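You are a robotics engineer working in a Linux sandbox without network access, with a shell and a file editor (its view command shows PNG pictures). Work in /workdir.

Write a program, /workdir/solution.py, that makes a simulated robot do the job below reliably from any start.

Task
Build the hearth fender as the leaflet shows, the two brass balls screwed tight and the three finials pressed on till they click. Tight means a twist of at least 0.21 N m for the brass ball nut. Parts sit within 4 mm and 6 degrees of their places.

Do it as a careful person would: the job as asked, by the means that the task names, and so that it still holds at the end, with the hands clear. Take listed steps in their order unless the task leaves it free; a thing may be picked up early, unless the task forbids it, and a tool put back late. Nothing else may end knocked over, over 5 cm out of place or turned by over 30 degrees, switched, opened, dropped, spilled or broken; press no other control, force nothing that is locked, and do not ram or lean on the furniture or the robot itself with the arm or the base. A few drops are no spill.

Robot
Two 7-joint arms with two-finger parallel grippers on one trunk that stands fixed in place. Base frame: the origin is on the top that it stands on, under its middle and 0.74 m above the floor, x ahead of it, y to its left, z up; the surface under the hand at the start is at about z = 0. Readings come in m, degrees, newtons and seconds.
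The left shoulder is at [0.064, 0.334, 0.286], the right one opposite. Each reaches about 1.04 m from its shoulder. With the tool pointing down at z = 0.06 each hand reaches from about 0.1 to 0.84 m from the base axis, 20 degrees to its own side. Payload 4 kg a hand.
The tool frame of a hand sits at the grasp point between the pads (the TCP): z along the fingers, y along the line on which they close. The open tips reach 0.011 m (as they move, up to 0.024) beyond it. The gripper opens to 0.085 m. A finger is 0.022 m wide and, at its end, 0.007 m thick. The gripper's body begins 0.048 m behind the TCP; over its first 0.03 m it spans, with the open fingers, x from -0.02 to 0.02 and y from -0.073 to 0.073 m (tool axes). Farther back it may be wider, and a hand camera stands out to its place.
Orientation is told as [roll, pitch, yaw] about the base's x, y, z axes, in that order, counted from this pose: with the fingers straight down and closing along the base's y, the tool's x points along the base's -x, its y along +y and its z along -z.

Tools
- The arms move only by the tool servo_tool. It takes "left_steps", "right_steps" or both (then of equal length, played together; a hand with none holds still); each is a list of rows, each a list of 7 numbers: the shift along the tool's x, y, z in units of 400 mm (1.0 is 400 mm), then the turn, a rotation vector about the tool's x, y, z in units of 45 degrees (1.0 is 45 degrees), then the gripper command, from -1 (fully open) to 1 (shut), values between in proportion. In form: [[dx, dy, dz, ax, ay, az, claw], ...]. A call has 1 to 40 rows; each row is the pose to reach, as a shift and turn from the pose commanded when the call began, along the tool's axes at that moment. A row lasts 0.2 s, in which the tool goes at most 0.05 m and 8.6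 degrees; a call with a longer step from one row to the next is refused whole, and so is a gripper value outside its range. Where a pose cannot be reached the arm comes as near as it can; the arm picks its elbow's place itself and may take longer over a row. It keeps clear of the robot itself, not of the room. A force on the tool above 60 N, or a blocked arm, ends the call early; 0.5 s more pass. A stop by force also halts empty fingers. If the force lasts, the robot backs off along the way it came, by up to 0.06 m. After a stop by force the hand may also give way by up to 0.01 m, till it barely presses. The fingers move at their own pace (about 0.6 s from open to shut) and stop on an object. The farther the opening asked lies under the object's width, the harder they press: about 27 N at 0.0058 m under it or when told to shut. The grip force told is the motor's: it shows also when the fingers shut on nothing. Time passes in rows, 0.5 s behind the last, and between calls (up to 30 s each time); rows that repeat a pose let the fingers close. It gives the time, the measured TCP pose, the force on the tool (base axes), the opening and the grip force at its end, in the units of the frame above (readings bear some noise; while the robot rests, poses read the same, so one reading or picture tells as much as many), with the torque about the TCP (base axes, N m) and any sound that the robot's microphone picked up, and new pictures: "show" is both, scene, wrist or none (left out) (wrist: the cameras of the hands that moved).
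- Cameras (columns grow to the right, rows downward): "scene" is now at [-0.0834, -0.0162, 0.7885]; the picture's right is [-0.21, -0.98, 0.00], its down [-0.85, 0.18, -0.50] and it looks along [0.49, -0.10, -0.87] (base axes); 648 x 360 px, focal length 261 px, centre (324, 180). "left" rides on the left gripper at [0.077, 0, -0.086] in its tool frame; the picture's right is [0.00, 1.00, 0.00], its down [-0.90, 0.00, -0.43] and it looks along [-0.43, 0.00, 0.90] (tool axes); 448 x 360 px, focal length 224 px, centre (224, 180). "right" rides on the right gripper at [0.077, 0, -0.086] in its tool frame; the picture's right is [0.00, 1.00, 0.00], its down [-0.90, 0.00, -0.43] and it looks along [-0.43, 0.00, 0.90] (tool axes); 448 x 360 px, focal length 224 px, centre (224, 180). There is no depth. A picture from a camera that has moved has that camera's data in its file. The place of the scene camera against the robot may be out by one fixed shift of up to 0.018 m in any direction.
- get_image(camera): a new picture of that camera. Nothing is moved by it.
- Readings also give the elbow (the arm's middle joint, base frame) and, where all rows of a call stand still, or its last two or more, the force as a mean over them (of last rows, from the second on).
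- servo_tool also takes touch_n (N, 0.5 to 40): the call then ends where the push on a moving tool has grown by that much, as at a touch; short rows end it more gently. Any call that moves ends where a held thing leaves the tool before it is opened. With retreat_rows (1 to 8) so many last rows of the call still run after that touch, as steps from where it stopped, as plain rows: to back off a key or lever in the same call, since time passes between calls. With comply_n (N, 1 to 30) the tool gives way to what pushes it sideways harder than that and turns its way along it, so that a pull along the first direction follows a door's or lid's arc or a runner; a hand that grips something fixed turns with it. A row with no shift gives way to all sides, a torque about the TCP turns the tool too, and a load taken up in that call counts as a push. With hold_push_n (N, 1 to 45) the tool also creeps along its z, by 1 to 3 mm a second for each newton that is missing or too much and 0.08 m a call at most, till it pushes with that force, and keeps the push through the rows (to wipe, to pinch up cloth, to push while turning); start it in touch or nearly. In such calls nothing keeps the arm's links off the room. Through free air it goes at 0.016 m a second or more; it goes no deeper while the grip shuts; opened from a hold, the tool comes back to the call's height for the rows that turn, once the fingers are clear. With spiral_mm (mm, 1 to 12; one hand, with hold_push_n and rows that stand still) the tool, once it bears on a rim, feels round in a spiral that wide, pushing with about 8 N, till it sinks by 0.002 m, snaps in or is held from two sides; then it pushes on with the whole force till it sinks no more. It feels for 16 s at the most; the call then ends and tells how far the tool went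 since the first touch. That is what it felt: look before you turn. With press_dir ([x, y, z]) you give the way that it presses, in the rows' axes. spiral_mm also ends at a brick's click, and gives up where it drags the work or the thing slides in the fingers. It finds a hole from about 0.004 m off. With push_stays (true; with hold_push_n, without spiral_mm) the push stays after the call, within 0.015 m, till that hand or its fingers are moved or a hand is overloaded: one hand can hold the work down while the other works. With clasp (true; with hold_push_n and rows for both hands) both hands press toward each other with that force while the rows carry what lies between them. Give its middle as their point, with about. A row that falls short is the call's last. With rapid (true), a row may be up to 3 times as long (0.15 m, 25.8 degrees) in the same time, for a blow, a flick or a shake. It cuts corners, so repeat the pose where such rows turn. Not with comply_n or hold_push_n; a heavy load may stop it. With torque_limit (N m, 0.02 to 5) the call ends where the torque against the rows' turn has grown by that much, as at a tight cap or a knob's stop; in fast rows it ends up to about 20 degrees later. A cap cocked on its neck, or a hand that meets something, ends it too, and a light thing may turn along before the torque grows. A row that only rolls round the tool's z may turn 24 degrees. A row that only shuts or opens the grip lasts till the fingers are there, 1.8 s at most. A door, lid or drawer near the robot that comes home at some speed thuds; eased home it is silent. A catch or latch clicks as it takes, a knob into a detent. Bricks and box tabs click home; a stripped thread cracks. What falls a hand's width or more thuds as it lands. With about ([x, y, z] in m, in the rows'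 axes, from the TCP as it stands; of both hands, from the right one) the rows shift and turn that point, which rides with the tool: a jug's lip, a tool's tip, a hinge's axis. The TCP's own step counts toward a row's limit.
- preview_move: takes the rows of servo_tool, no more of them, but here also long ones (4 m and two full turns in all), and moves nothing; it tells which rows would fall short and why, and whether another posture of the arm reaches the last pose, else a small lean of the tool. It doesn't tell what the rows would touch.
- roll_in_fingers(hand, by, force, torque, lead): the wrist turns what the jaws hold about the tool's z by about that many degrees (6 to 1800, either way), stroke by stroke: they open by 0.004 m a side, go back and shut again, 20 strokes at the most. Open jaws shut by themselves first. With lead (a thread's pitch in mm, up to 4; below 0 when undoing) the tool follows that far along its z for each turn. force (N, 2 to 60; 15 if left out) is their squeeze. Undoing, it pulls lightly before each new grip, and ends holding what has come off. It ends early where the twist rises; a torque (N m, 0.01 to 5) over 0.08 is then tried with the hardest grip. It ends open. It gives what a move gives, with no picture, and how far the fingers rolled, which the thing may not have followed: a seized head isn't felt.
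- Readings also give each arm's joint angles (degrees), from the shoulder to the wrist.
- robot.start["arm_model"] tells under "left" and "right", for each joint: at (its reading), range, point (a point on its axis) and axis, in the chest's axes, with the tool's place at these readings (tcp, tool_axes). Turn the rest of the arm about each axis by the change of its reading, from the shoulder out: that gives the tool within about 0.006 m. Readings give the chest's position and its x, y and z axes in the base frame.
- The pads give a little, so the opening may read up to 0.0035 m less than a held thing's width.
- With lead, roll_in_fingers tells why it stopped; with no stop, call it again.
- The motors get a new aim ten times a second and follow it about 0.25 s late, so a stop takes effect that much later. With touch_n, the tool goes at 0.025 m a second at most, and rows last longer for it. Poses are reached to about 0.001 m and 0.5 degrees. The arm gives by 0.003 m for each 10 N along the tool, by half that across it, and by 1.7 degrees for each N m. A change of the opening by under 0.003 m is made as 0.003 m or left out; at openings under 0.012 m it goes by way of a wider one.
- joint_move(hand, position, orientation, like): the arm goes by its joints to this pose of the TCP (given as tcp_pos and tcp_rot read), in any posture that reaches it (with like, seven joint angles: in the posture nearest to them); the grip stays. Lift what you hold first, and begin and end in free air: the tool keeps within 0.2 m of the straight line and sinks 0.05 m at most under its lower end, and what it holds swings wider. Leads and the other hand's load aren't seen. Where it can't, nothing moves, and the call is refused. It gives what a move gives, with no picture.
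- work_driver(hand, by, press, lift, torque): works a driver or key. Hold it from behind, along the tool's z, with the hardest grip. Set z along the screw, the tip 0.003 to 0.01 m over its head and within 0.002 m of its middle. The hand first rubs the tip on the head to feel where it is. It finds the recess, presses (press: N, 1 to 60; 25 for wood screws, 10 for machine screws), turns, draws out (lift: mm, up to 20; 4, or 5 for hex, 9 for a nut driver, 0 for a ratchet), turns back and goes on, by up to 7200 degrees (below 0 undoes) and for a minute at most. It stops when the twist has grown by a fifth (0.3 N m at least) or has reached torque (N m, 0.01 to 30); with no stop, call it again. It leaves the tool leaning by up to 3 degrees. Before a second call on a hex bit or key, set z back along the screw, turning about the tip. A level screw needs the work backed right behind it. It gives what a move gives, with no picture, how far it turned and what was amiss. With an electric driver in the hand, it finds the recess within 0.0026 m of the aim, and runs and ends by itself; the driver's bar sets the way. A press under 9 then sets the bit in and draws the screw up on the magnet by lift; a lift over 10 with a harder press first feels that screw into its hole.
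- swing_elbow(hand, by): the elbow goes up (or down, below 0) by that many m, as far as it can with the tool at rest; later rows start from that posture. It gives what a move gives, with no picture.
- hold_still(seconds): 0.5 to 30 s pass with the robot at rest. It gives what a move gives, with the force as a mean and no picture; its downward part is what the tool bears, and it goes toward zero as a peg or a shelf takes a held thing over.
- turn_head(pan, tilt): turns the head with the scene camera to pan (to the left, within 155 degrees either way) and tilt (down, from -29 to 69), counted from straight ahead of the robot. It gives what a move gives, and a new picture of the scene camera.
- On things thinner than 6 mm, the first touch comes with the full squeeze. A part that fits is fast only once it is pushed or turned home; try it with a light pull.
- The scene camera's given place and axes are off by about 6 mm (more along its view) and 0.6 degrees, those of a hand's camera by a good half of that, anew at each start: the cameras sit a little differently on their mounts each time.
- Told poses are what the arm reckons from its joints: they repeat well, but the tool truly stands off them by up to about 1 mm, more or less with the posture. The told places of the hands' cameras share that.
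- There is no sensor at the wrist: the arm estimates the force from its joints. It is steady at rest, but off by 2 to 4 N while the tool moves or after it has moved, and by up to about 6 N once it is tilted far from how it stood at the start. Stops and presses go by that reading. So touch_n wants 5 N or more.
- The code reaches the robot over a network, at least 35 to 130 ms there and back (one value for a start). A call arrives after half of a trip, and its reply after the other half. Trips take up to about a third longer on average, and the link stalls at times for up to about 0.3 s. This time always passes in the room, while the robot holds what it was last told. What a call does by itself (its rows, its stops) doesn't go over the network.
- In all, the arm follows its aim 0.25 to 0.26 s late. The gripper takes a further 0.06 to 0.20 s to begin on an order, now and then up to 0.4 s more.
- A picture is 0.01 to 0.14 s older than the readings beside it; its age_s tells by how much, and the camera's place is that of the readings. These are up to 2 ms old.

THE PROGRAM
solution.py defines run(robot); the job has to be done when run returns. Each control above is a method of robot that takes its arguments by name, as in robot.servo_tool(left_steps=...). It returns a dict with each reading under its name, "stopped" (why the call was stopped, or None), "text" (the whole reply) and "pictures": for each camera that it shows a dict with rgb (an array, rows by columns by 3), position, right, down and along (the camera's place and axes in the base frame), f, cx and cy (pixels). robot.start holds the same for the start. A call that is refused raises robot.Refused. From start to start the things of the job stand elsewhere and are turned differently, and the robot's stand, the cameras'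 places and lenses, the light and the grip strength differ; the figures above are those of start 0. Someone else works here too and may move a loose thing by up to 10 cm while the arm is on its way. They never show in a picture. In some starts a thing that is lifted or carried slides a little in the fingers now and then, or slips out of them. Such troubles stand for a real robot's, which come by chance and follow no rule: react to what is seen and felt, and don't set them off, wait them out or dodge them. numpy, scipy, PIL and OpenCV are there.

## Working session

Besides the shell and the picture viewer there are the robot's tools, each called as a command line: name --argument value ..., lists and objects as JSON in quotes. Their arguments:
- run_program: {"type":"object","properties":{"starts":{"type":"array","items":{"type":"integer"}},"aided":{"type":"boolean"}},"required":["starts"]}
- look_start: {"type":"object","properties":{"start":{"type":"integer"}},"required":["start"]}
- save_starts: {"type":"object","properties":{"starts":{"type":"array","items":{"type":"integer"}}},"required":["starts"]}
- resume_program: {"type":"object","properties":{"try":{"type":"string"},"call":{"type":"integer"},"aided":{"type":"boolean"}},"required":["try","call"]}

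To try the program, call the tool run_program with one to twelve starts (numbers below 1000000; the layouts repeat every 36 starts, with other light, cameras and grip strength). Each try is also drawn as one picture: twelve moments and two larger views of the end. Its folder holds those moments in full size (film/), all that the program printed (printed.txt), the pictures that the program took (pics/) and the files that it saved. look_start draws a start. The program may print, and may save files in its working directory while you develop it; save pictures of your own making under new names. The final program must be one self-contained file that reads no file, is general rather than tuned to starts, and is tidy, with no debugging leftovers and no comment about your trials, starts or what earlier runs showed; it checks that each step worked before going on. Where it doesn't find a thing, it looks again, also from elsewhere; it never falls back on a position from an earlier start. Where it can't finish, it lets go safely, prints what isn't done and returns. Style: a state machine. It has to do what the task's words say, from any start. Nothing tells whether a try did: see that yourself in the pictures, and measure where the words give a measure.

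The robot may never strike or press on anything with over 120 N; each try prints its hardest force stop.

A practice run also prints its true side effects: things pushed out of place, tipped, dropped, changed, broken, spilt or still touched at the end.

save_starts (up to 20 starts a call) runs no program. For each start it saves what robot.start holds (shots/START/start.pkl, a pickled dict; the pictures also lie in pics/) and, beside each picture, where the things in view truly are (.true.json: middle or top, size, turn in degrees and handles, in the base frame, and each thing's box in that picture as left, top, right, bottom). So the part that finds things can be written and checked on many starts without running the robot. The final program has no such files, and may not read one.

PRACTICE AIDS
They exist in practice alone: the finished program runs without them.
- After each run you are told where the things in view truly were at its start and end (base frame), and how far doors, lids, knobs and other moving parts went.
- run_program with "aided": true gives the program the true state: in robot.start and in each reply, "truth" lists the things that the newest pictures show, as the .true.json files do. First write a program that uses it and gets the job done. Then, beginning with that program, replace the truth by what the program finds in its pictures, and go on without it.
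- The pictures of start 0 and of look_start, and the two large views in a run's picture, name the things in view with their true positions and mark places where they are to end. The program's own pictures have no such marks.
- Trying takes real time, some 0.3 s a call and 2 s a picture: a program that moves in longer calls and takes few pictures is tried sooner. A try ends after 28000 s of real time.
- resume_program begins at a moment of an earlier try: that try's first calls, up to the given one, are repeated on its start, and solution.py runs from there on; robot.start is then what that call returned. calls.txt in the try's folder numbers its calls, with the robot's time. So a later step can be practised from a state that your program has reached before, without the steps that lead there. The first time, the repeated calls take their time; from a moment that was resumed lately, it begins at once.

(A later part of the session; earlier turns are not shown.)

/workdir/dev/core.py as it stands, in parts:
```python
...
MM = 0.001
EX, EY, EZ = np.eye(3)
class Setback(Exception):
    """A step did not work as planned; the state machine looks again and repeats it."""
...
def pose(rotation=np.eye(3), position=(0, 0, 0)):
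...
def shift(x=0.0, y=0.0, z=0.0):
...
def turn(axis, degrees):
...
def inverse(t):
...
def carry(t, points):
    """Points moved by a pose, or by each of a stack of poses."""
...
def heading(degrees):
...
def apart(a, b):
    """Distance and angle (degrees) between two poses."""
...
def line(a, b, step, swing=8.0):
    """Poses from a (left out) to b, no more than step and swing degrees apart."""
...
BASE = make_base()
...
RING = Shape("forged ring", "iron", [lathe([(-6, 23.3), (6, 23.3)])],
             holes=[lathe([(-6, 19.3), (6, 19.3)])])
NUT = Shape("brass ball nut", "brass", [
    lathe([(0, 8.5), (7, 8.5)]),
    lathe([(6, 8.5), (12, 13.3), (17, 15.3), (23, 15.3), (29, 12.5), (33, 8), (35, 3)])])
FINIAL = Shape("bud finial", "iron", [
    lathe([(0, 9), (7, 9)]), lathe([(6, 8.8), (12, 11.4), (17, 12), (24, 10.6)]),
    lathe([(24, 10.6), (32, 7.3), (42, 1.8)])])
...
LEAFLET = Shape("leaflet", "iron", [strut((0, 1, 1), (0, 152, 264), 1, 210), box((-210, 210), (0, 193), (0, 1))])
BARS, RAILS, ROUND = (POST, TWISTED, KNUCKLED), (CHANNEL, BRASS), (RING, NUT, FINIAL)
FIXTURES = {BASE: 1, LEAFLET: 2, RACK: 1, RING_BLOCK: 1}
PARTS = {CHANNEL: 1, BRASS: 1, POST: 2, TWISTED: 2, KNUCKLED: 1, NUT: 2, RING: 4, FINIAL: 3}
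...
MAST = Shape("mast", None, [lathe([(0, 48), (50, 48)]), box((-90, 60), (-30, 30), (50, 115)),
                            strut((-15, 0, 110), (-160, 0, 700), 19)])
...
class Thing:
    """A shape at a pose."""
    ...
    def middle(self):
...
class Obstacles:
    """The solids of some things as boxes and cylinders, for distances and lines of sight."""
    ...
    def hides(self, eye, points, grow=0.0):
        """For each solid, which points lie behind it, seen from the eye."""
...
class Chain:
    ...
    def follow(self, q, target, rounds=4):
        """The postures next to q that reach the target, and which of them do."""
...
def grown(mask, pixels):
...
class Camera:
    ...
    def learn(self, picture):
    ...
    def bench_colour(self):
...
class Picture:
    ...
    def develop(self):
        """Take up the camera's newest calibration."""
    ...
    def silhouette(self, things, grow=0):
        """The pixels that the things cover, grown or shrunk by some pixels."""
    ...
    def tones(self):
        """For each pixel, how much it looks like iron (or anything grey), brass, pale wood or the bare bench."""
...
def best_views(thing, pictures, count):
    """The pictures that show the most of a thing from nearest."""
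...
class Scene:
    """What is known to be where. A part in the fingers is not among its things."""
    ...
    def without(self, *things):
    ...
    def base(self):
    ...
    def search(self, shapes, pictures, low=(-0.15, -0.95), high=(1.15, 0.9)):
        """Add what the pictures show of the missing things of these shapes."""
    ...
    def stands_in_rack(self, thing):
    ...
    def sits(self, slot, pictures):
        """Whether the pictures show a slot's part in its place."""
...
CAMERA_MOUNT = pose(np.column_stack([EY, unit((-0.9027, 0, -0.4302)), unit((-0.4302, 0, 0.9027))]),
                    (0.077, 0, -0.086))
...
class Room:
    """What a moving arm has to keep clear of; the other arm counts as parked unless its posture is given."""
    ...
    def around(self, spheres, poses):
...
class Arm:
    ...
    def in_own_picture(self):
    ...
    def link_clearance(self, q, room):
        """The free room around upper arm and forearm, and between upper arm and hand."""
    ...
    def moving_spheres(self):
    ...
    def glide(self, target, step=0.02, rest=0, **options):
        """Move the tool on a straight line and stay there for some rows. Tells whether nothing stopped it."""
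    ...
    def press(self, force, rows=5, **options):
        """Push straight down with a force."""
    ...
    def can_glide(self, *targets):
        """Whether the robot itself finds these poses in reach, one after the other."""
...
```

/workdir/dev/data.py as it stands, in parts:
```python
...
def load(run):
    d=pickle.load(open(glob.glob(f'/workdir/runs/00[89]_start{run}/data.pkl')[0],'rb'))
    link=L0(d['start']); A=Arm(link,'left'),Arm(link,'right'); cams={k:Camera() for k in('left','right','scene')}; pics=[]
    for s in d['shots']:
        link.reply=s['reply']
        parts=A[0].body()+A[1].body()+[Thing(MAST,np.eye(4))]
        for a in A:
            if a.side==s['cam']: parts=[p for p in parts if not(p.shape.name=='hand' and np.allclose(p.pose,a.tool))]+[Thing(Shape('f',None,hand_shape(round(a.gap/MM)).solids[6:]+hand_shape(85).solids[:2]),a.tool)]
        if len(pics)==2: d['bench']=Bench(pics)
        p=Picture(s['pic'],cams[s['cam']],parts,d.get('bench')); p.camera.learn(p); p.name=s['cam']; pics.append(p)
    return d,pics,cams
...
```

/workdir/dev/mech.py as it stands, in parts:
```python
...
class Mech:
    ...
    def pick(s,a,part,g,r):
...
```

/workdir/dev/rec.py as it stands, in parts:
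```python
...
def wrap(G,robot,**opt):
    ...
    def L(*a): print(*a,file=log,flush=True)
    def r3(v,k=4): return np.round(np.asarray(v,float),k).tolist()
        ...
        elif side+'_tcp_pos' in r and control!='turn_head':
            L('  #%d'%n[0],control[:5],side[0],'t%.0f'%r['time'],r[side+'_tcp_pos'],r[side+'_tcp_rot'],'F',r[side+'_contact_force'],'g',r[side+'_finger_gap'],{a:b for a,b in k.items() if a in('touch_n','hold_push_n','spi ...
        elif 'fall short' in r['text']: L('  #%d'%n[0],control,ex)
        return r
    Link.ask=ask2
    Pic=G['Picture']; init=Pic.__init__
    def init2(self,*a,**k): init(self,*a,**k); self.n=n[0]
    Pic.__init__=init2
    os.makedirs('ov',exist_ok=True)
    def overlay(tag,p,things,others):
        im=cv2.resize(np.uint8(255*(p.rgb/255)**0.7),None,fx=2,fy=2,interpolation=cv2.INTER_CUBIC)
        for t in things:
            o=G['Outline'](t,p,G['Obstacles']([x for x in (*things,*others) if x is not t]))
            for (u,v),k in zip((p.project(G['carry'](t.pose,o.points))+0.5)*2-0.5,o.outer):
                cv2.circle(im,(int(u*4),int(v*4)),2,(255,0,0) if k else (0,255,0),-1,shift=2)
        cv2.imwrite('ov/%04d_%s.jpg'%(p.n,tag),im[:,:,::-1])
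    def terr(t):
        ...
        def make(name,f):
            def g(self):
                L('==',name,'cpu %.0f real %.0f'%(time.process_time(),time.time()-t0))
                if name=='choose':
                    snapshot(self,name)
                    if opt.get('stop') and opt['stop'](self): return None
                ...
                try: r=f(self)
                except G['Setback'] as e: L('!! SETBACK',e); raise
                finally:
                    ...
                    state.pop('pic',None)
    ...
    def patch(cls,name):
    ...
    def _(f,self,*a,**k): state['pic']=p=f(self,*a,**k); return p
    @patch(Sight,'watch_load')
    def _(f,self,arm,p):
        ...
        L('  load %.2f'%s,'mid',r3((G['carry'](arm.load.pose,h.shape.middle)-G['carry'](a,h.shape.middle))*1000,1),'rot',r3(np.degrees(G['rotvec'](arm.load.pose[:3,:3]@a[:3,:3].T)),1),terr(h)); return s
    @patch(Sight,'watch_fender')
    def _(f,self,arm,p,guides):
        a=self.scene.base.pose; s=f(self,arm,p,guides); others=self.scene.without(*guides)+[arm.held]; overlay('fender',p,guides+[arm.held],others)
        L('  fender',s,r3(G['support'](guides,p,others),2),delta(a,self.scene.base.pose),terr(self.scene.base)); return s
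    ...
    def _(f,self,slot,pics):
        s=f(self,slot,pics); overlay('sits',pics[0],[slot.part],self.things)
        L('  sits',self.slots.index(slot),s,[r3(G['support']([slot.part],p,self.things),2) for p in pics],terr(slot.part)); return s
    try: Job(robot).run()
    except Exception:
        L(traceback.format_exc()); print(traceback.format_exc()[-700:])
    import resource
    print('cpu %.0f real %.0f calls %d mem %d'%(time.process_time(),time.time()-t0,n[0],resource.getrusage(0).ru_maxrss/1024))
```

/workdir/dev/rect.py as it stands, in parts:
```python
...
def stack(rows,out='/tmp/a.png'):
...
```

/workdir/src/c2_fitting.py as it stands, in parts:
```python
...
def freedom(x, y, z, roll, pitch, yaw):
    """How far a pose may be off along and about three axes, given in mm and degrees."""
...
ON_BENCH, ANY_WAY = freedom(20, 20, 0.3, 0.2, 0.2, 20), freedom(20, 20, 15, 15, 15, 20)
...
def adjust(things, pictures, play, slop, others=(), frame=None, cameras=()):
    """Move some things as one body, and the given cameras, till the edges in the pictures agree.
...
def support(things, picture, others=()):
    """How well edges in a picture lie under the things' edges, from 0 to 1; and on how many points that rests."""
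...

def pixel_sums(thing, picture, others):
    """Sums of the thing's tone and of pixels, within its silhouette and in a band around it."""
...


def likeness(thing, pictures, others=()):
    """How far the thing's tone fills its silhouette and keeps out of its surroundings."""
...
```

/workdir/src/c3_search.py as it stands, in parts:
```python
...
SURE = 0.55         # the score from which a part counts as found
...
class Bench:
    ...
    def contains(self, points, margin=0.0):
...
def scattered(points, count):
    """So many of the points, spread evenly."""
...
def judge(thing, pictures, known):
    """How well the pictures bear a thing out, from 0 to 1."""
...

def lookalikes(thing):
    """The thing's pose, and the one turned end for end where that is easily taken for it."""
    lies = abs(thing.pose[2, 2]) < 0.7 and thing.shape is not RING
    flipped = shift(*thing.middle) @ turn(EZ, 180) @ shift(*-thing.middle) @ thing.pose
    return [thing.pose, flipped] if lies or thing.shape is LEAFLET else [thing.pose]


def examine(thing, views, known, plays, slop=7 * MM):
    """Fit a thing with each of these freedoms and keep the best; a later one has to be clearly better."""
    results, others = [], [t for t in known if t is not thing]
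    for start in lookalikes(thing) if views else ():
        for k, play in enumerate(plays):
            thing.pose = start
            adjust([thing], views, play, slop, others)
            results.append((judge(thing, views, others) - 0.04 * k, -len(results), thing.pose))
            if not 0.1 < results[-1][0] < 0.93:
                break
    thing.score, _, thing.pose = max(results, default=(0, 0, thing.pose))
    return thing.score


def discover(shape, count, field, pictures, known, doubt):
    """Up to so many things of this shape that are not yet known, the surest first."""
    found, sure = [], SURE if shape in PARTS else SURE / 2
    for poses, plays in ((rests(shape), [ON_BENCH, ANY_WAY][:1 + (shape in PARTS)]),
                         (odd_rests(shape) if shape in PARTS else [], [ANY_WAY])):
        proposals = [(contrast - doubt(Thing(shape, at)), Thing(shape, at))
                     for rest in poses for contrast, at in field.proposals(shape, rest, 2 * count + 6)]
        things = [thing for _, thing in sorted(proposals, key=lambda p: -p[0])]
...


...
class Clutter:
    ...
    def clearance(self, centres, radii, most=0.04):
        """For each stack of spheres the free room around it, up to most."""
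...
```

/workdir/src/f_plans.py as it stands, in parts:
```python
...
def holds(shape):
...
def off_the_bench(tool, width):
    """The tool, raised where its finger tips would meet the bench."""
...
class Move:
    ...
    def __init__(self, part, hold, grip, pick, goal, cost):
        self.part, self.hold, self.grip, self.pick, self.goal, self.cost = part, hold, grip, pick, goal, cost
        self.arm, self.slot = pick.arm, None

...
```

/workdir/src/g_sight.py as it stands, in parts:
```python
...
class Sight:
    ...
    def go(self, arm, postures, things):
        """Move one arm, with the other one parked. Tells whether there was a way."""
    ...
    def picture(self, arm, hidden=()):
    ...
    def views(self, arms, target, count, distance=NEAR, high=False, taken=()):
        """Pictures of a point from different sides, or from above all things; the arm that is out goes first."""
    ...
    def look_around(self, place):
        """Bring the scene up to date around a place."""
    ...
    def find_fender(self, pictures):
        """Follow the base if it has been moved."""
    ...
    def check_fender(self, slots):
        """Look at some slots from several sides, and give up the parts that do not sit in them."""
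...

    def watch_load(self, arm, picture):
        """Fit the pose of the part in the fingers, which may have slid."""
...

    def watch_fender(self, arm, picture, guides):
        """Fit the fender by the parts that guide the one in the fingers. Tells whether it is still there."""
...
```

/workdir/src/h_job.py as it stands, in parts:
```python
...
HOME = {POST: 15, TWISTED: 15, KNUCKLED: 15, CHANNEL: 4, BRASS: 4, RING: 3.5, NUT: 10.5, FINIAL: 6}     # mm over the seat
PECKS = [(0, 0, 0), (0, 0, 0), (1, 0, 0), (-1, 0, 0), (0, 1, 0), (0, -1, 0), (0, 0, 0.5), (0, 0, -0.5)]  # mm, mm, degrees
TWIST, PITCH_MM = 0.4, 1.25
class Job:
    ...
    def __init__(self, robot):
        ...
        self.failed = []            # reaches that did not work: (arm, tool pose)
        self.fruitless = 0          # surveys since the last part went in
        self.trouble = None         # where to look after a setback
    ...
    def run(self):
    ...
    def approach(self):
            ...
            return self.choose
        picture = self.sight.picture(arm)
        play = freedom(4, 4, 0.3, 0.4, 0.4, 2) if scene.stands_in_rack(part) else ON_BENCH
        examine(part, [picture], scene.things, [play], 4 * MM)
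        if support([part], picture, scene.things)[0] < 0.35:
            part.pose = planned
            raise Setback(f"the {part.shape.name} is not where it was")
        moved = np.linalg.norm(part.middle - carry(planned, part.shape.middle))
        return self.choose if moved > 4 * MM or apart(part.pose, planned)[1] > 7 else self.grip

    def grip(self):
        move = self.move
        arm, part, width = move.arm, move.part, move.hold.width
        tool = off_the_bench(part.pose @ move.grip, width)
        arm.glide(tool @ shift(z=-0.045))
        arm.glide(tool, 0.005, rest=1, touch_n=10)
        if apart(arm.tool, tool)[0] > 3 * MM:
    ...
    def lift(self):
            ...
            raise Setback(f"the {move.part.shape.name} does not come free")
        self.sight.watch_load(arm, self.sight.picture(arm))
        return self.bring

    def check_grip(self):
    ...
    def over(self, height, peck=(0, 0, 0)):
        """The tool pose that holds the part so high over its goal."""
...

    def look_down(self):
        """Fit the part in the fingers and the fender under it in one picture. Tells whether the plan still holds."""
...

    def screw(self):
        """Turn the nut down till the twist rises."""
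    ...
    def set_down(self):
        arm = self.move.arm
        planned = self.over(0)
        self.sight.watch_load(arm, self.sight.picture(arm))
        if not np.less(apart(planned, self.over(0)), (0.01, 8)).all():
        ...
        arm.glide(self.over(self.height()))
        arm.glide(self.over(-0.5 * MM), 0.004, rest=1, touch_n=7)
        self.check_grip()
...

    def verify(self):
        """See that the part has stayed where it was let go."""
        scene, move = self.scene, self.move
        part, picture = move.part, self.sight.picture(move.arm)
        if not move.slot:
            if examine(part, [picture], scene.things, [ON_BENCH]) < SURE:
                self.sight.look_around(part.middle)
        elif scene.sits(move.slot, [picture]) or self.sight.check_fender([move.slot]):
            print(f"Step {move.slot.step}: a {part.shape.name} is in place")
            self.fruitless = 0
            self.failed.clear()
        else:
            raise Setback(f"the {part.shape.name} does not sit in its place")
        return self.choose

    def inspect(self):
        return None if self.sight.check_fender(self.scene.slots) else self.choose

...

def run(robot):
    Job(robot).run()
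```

```bash
cd /workdir && python3 - <<'E'
def sub(f,a,b):
    s=open(f).read(); assert s.count(a)==1,(f,a,s.count(a)); open(f,'w').write(s.replace(a,b))
def cut(f,a,b,new):
    s=open(f).read(); i=s.index(a); j=s.index(b,i) if b else len(s); open(f,'w').write(s[:i]+new+s[j:])
f='src/c2_fitting.py'
cut(f,'def pixel_sums(','def likeness(','''def telling(thing, picture, others):
    """The pixels whose tone tells whether the thing is there."""
    alike = picture.silhouette([o for o in others if o.shape.tone == thing.shape.tone], 2)
    before = picture.silhouette([o for o in others if o.top > thing.top], 1)
    return picture.clear * (1 - alike) * (1 - before) * (picture.over_bench if thing.shape.tone == "iron" else 1)


def gain(thing, pictures, others):
    """By how many pixels the thing's tone outweighs all others in its silhouette."""
    return sum(np.vdot(2 * p.tones[thing.shape.tone] - 1, p.silhouette([thing]) * telling(thing, p, others))
               for p in pictures)


def pixel_sums(thing, picture, others):
    """Sums of the thing's tone and of pixels, within its silhouette and in a band around it."""
    tone, usable, body = picture.tones[thing.shape.tone], telling(thing, picture, others), picture.silhouette([thing])
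    width = int(9 * MM * picture.focal / np.linalg.norm(thing.middle - picture.eye))
    inner, band = grown(body, -1) * usable, (grown(body, 2 + width) - grown(body, 1)) * usable
    return np.array([np.vdot(tone, inner), inner.sum(), np.vdot(tone, band), band.sum()])


''')
f='src/c3_search.py'
cut(f,'def lookalikes(','def discover(','''def lookalikes(thing):
    """The thing's pose, and the one turned end for end where that is easily taken for it."""
    axis = thing.pose[:3, 2]
    if thing.shape is RING or abs(axis[2]) > 0.7 and thing.shape is not LEAFLET:
        return [thing.pose]
    pivot = EZ - axis[2] * axis * (thing.shape in BARS and abs(axis[2]) > 0.12)
    return [thing.pose, shift(*thing.middle) @ turn(pivot, 180) @ shift(*-thing.middle) @ thing.pose]


def examine(thing, views, known, plays, slop=7 * MM):
    """Fit a thing with each of these freedoms and keep the best; a later one has to be clearly better."""
    others, ways = [t for t in known if t is not thing], []
    for start in lookalikes(thing) if views else ():
        fits = []
        for k, play in enumerate(plays):
            fits.append(Thing(thing.shape, start))
            adjust(fits[-1:], views, play, slop, others)
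            fits[-1].score = judge(fits[-1], views, others) - 0.04 * k
            if not 0.1 < fits[-1].score < 0.93:
                break
        ways.append(max(fits, key=lambda fit: fit.score))
    ways = [way for way in ways if way.score > max(w.score for w in ways) - 0.15 * (thing.shape in BARS) - 1e-9]
    best = max(ways, key=lambda way: gain(way, views, others)) if len(ways) > 1 else next(iter(ways), None)
    thing.score, thing.pose = (best.score, best.pose) if best else (0, thing.pose)
    return thing.score


''')
f='src/g_sight.py'
cut(f,'    def watch_load(','    def watch_fender(','''    def step_aside(self, arm):
        """Shift the hand to where its camera sees the part in the fingers against the bare bench."""
        scene, load, room = self.scene, arm.load, Room(arm, self.scene.things, self.scene)
        alike = Obstacles([thing for thing in scene.things if thing.shape.tone == load.shape.tone])
        corners, options = carry(load.pose, scattered(load.shape.vertices, 30)), []
        for distance, azimuth in [(0, 0), *itertools.product((0.05, 0.1), range(0, 360, 45))]:
            tool = shift(*distance * heading(azimuth)) @ arm.tool
            eye = carry(tool, CAMERA_MOUNT[:3, 3])
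            rays = carry(tool, corners) - eye
            ground = eye + rays * eye[2] / np.maximum(-rays[:, 2:], 1e-3)
            blind = alike.hides(eye, ground, 0.012).any(0) | ~scene.bench.contains(ground)
            blind |= scene.clutter.clearance(ground[:, None], 0.0) < 0.015
            options.append((blind.mean() + 1.5 * distance, len(options), tool))
        for _, k, tool in sorted(options):
            way = line(arm.tool, tool, 0.02)
            q, reached = arm.chain.follow(arm.q[None], tool)
            if k == 0 or (room.around(arm.moving_spheres(), way).min() > 0.01 and reached[0]
                          and arm.link_clearance(q, room)[0] > 0.012 and arm.can_glide(tool)):
                return k and arm.glide(tool, rest=1)

    def watch_load(self, arm):
        """Fit the pose of the part in the fingers, which may have slid."""
        self.step_aside(arm)
        self.fit_load(arm, self.picture(arm))

    def fit_load(self, arm, picture):
        held, tool = arm.held, arm.tool
        adjust([held], [picture], freedom(0.3, 0.6, 0.3, 0.4, 0.2, 0.5), 2 * MM, self.scene.things, tool)
        arm.load.pose = inverse(tool) @ held.pose

''')
f='src/h_job.py'
cut(f,'''        picture = self.sight.picture(arm)
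        play = freedom(4, 4''','    def grip(','''        picture = self.sight.picture(arm)
        play = freedom(4, 4, 0.3, 0.4, 0.4, 2) if scene.stands_in_rack(part) else freedom(8, 8, 0.3, 0.2, 0.2, 8)
        adjust([part], [picture], play, 4 * MM, scene.without(part))
        moved = np.linalg.norm(part.middle - carry(planned, part.shape.middle))
        if moved < 4 * MM and apart(part.pose, planned)[1] < 7 and support([part], picture, scene.things)[0] > 0.35:
            return self.grip
        part.pose = planned
        if part in self.doubted:
            return self.grip
        self.doubted.append(part)
        raise Setback(f"the {part.shape.name} is not where it was")

''')
sub(f,'''        self.fruitless = 0          # surveys''','''        self.doubted = []           # parts that have just had a second look
        self.fruitless = 0          # surveys''')
sub(f,'''        tool = off_the_bench(part.pose @ move.grip, width)
''','''        tool = off_the_bench(part.pose @ move.grip, width)
        self.doubted.clear()
''')
sub(f,'''        self.sight.watch_load(arm, self.sight.picture(arm))
        return self.bring
''','''        return self.bring
''')
cut(f,'    def look_down(','    def screw(','''    def look_at_load(self):
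        """See how the part sits in the fingers, and come back over the goal. Tells whether the plan still holds."""
        arm, planned, height = self.move.arm, self.over(0), self.height()
        self.sight.watch_load(arm)
        self.check_grip()
        return np.less(apart(planned, self.over(0)), (0.02, 8)).all() and arm.glide(self.over(height), rest=1)

    def look_at_fender(self):
        """Fit the fender under the part in the fingers. Tells whether the plan still holds."""
        scene, arm, planned = self.scene, self.move.arm, self.over(0)
        guides = [scene.base] if self.move.slot.shape in BARS else scene.mounted
        if not self.sight.watch_fender(arm, self.sight.picture(arm), guides):
            self.sight.find_fender(self.sight.views([arm], scene.base.middle, 3, 0.36))
            return False
        return np.less(apart(planned, self.over(0)), (0.01, 8)).all()

    def align(self):
        slot, arm = self.move.slot, self.move.arm
        if not (self.look_at_load() and self.look_at_fender()):
            return self.bring
        if slot.rise - slot.entry > 0.05:
            arm.glide(self.over(slot.rise))
            came_down = arm.glide(self.over(slot.entry + 0.015), rest=1, touch_n=10)
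            self.check_grip()
            if not (came_down and self.look_at_fender()):
                return self.withdraw
        return self.insert

    def insert(self):
        """Lower the part till it touches; where it stays high, feel for the way in, or try a little aside."""
        slot, arm = self.move.slot, self.move.arm
        home = HOME[slot.shape] * MM
        for attempt, peck in enumerate(PECKS if slot.shape in RAILS else PECKS[:1]):
            if attempt:
                arm.glide(shift(z=slot.entry + 0.008 - self.height()) @ arm.tool, 0.005, rest=1, touch_n=25)
            arm.glide(self.over(self.height(), peck))
            if arm.glide(self.over(slot.entry + 3 * MM, peck), 0.004, rest=1, touch_n=8):
                arm.glide(self.over(slot.entry + MM, peck), touch_n=8)
                arm.glide(self.over(-6 * MM, peck), 0.003, touch_n=8)
            if home < self.height() < slot.entry - 4 * MM:
                arm.press(14)
            if self.height() > home and slot.shape not in (*RAILS, RING):
                arm.press(10, 3, spiral_mm=4)
            self.check_grip()
            if self.height() < home:
                return {NUT: self.screw, FINIAL: self.click}.get(slot.shape, self.release)
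        return self.withdraw

    def withdraw(self):
        """Go up again for another try."""
        move, arm = self.move, self.move.arm
        arm.glide(shift(z=move.slot.rise - self.height()) @ arm.tool, touch_n=25)
        self.check_grip()
        move.tries += 1
        if move.tries > 2:
            raise Setback(f"the {move.slot.shape.name} does not go in")
        return self.bring

''')
cut(f,'''        planned = self.over(0)
        self.sight.watch_load(arm, self.sight.picture(arm))''','''        arm.glide(self.over(-0.5''','''        if not self.look_at_load():
            return self.bring
''')
sub(f,"PECKS = [(0, 0, 0), (0, 0, 0), (1,","PECKS = [(0, 0, 0), (1,")
cut(f,'    def verify(','    def inspect(','''    def verify(self):
        """See that the part has stayed where it was let go."""
        scene, move = self.scene, self.move
        part, pictures = move.part, [self.sight.picture(move.arm)]
        pictures += self.sight.views([move.arm], part.middle, 1, taken=pictures)
        if not move.slot:
            if examine(part, pictures, scene.things, [ON_BENCH]) < SURE:
                self.sight.look_around(part.middle)
        elif scene.sits(move.slot, pictures) or self.sight.check_fender([move.slot]):
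            print(f"Step {move.slot.step}: a {part.shape.name} is in place")
            self.fruitless = 0
            self.failed.clear()
        else:
            raise Setback(f"the {part.shape.name} does not sit in its place")
        return self.choose

''')
sub('src/f_plans.py','self.arm, self.slot = pick.arm, None','self.arm, self.slot, self.tries = pick.arm, None, 0')

f='dev/rec.py'
cut(f,"    @patch(Sight,'watch_load')","    @patch(Sight,'watch_fender')",'''    def true_off(arm):
        h=arm.held; c=[x for x in state.get('truth',[]) if h.shape.name in x['name']]
        if not c: return None,None
        x=min(c,key=lambda x:np.linalg.norm(h.middle-x['centre']))
        if np.linalg.norm(h.middle-x['centre'])>0.06: return None,None
        return arm.tool[:3,:3].T@(x['centre']-h.middle),x
    def note(arm,tag):
        e,x=true_off(arm)
        if e is not None: L('  TRUE',tag,arm.load.shape.name,'in tool',r3(e*1000,1),'tilt',x['tilt'],'believed %.0f'%G['angle'](arm.held.pose[:3,2],[0,0,1]),'gap',arm.gap)
        return e
    def keep(kind,arm,p,**more):
        s=state['job'].scene
        pickle.dump(dict(kind=kind,n=p.n,side=arm.side,tool=arm.tool,gap=arm.gap,load=arm.load and (arm.load.shape.name,arm.load.pose),truth=state.get('truth'),
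            things=[(t.shape.name,t.pose) for t in s.things],slots=[s.things.index(x.part) if x.part else None for x in s.slots],q=[a.q for a in state['job'].arms],
            error=arm.camera.error,colour=arm.camera.bench_colour(),**more),cases); cases.flush()
    cases=open('cases.pkl','wb')
    @patch(Sight,'fit_load')
    def _(f,self,arm,p):
        keep('load',arm,p); e=note(arm,'side')
        if opt.get('true_load') and e is not None and np.hypot(e[0],e[2])>0.004:
            L('  AID: load corrected'); sh=arm.load.shape; mid=G['carry'](arm.load.pose,sh.middle); ax=arm.load.pose[:3,2]
            across=np.cross([0,1,0],ax); lever=mid@ax
            if sh in G['BARS'] and abs(lever)>0.02: arm.load.pose=G['shift'](*ax*(e@ax))@G['turn']([0,1,0],np.degrees(e@across/lever))@arm.load.pose
            else: arm.load.pose=G['shift'](e[0],0,e[2])@arm.load.pose
        a=arm.load.pose; s=f(self,arm,p); h=arm.held; overlay('load',p,[h],self.scene.things)
        L('  load','mid',r3((G['carry'](arm.load.pose,h.shape.middle)-G['carry'](a,h.shape.middle))*1000,1),'rot',r3(np.degrees(G['rotvec'](arm.load.pose[:3,:3]@a[:3,:3].T)),1),terr(h)); return s
    if opt.get('true_load'):
        for nm in('lift','release','screw','click'):
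            def make2(nm,f):
                def g(self):
                    arm=self.move.arm; keep('before '+nm,arm,self.sight.picture(arm)); note(arm,'before '+nm); r=f(self)
                    if nm=='lift': keep('lifted',arm,self.sight.picture(arm)); note(arm,'lifted')
                    return r
                return g
            setattr(Job,nm,make2(nm,getattr(Job,nm)))
''')
sub(f,"        a=self.scene.base.pose; s=f(self,arm,p,guides);","        keep('fender',arm,p); note(arm,'over'); a=self.scene.base.pose; s=f(self,arm,p,guides);")
sub(f,"        s=f(self,slot,pics); overlay('sits',pics[0],[slot.part],self.things)","        s=f(self,slot,pics); overlay('sits',pics[-1],[slot.part],self.things); keep('sits',state['job'].arms[0],pics[0],pics=[p.n for p in pics],slot=self.slots.index(slot),errors=[a.camera.error for a in state['job'].arms],colours=[a.camera.bench_colour() for a in state['job'].arms])")
sub(f,"                if name=='choose':\n","                state['job']=self\n                if time.time()-t0>opt.get('limit',2400) or state.get('setbacks',0)>opt.get('setbacks',8): raise TimeoutError('dev limit')\n                if name=='choose':\n")
sub(f,"except G['Setback'] as e: L('!! SETBACK',e); raise","except G['Setback'] as e: L('!! SETBACK',e); state['setbacks']=state.get('setbacks',0)+1; raise")
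sub(f,"    except Exception:\n        L(traceback.format_exc()); print(traceback.format_exc()[-700:])","    except TimeoutError: L('DEV LIMIT'); print('dev limit')\n    except Exception:\n        L(traceback.format_exc()); print(traceback.format_exc()[-400:])")
sub(f,"    os.makedirs('ov',exist_ok=True)\n",'''    os.makedirs('ov',exist_ok=True); cv2.setNumThreads(1); G['print']=lambda *a:L('PRINT',*a)
    import tempfile,functools
    def spill(a):
        m=np.memmap(tempfile.TemporaryFile(dir='/tmp'),a.dtype,'w+',shape=a.shape); m[:]=a; return np.asarray(m)
    def spill_all(d):
        m=spill(np.stack(list(d.values()))); return dict(zip(d,m))
    for nm,how in(('colour',spill),('tones',spill_all)):
        prop=functools.cached_property(lambda self,f=getattr(Pic,nm).func,how=how:how(f(self))); prop.__set_name__(Pic,nm); setattr(Pic,nm,prop)
''')
sub(f,"    print('cpu %.0f","    s=state['job'].scene; print('placed',sum(x.part is not None for x in s.slots) if s else 0,'setbacks',state.get('setbacks',0),end=' ')\n    print('cpu %.0f")
open('dev/x_aid.py','w').write('''def run(robot):
    import sys; sys.path.insert(0,'/workdir/dev')
    import rec
    rec.wrap(globals(),robot,true_load=True,limit=2300)
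''')
E
python3 dev/build.py dev/x_aid.py && python3 -c "
import sys; sys.path.insert(0,'dev'); import core" && env | grep -i thread; python3 -c "
import numpy; numpy.show_config()" | grep -i "name\|thread" | head
```

```text
      "name": "gcc",
      "name": "cython",
      "name": "gcc",
      "name": "scipy-openblas",
      "openblas configuration": "OpenBLAS 0.3.30  USE64BITINT DYNAMIC_ARCH NO_AFFINITY Haswell MAX_THREADS=64",
      "name": "scipy-openblas",
      "openblas configuration": "OpenBLAS 0.3.30  USE64BITINT DYNAMIC_ARCH NO_AFFINITY Haswell MAX_THREADS=64",
numpy/__config__.py:155: UserWarning: Install `pyyaml` for better output
  warnings.warn("Install `pyyaml` for better output", stacklevel=1)
```

```bash
cd /workdir && python3 - <<'E'
s=open('dev/data.py').read()
i=s.index("        parts=A[0].body()"); j=s.index("        if len(pics)==2")
s=s[:i]+'''        parts=[Thing(MAST,np.eye(4))]
        for a in A: parts+=a.in_own_picture() if a.side==s['cam'] else a.body(a.q)
'''+s[j:]
s=s.replace("d.get('bench')); p.camera.learn(p)","d.get('bench')); p.camera.learn(p)")
open('dev/data.py','w').write(s)
E
cat > dev/t_survey.py <<'E'
import os; os.environ['OPENBLAS_NUM_THREADS']='1'
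import sys,time; sys.path[:0]=['/workdir/dev']
from data import *
cv2.setNumThreads(1)
for run in map(int,sys.argv[1:]):
    d,pics,cams=load(run); t0=time.process_time(); W=pics[2:]
    sc=Scene(d['bench']); sc.search([BASE],W)
    ch=sum((best_views(sc.base,[p for p in W if p.camera is cams[k]],4) for k in('left','right')),[])
    adjust([sc.base],ch,ON_BENCH,0.012,cameras=[cams['left'],cams['right']])
    for p in W: p.develop()
    sc.search([*FIXTURES,*PARTS],W); out=[]
    for t in sc.things:
        tr=[np.array(x['centre']) for x in d['truth'] if t.shape.name in x['name']]
        e=1000*min(np.linalg.norm(t.middle-x) for x in tr) if tr else 999
        out.append('%s%d(%s)'%(t.shape.name.split()[-1][:3] if t.shape not in BARS else t.shape.name[:3],100*t.score,'%d'%e if e<30 else '%.2f,%.2f'%tuple(t.middle[:2])))
    print(run,'cpu %.0f'%(time.process_time()-t0),[np.round(cams[k].error[:3,3]*1000,1).tolist() for k in('left','right')],' '.join(out),flush=True)
E
(python3 dev/t_survey.py 0 5 6 9 & python3 dev/t_survey.py 13 23 28 33; wait)
```

```text
0 cpu 21 [[-2.3, -2.2, 4.1], [2.6, -3.0, 5.8]] bas76(0) lea95(1) lea33(0.36,0.62) blo81(0.29,0.12) blo98(0) rai83(1) rai80(1) col52(2) col54(2) twi56(2) twi44(3) knu98(1) nut92(2) nut91(1) rin95(1) rin97(1) rin93(1) rin96(1) fin99(1) fin99(2) fin99(0)
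13 cpu 35 [[3.5, -2.1, -1.3], [1.2, -2.0, 1.5]] bas39(1) lea82(0.52,-0.29) lea28(0.40,-0.41) blo68(0.83,-0.01) blo98(0.21,0.08) rai75(1) rai77(0) twi26(1) col70(0.60,-0.17) col62(0.62,-0.16) twi70(1.04,-0.21) knu59(0.99,0.13) nut92(1) nut98(0.21,0.16) rin97(1) rin98(1) rin93(0) rin90(1) fin99(1) fin98(1) fin95(1)
5 cpu 29 [[-4.4, 0.5, -1.5], [1.4, -0.2, -7.9]] bas68(2) lea97(0.64,0.14) lea34(0.35,0.84) blo56(0.39,0.35) blo92(0.27,-0.24) rai86(3) rai87(2) col66(1) col63(1) twi53(2) twi35(2) knu97(3) nut99(0.40,-0.22) nut90(6) rin99(1) rin98(0) rin95(1) rin96(1) fin99(2) fin98(2) fin97(0)
23 cpu 22 [[-1.0, 2.6, -0.1], [-3.1, -3.3, -7.3]] bas83(3) lea92(0.51,-0.30) blo75(0.83,0.03) blo93(0.21,0.08) rai76(2) rai76(3) col57(1) col61(2) twi55(2) twi50(1) knu98(2) nut99(2) nut94(0.19,-0.06) rin96(2) rin94(2) rin96(3) rin90(4) fin99(2) fin97(1) fin99(3)
6 cpu 28 [[-4.6, -4.6, 5.1], [0.4, 2.1, 2.9]] bas46(1) lea93(0.64,0.07) lea31(0.41,0.89) blo71(0.39,0.38) blo62(0.27,-0.23) rai86(1) rai73(1) col45(0) col51(0) twi39(0) twi32(0) knu56(0.23,0.71) nut92(0.41,-0.27) nut88(1) rin91(3) rin92(1) rin87(5) rin81(4) fin98(2) fin91(0) fin93(9)
28 cpu 24 [[-0.5, -3.4, 9.2], [6.2, 0.3, 1.3]] bas53(1) lea96(0.65,-0.04) lea43(0.16,-0.62) blo69(0.27,0.36) blo87(0.26,-0.23) rai83(1) rai77(0) col74(2) col73(1) twi65(2) twi60(1) knu99(1) nut90(0.48,-0.13) nut97(1) rin97(1) rin96(1) rin90(1) rin76(1) fin98(1) fin98(1) fin95(2)
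33 cpu 22 [[0.1, -1.5, 4.3], [1.9, -2.1, 3.0]] bas83(2) lea90(0.51,-0.29) blo73(0.80,0.04) blo99(0.21,0.08) rai78(1) rai79(2) col54(1) col48(2) twi43(2) twi20(3) knu88(1) nut90(0.25,-0.04) nut90(2) rin97(1) rin98(1) rin96(2) rin95(1) fin99(1) fin98(1) fin97(1)
9 cpu 24 [[-4.5, -4.4, 1.5], [2.7, 0.5, 1.5]] bas73(1) lea92(0.64,0.16) blo72(0.45,0.47) blo93(0.27,-0.14) rai80(2) rai65(1) col43(1) col48(0) twi37(0) twi35(0) knu92(3) nut90(4) nut97(0.39,-0.26) rin98(2) rin90(3) rin89(3) rin88(3) fin97(3) fin98(2) fin99(3)
```

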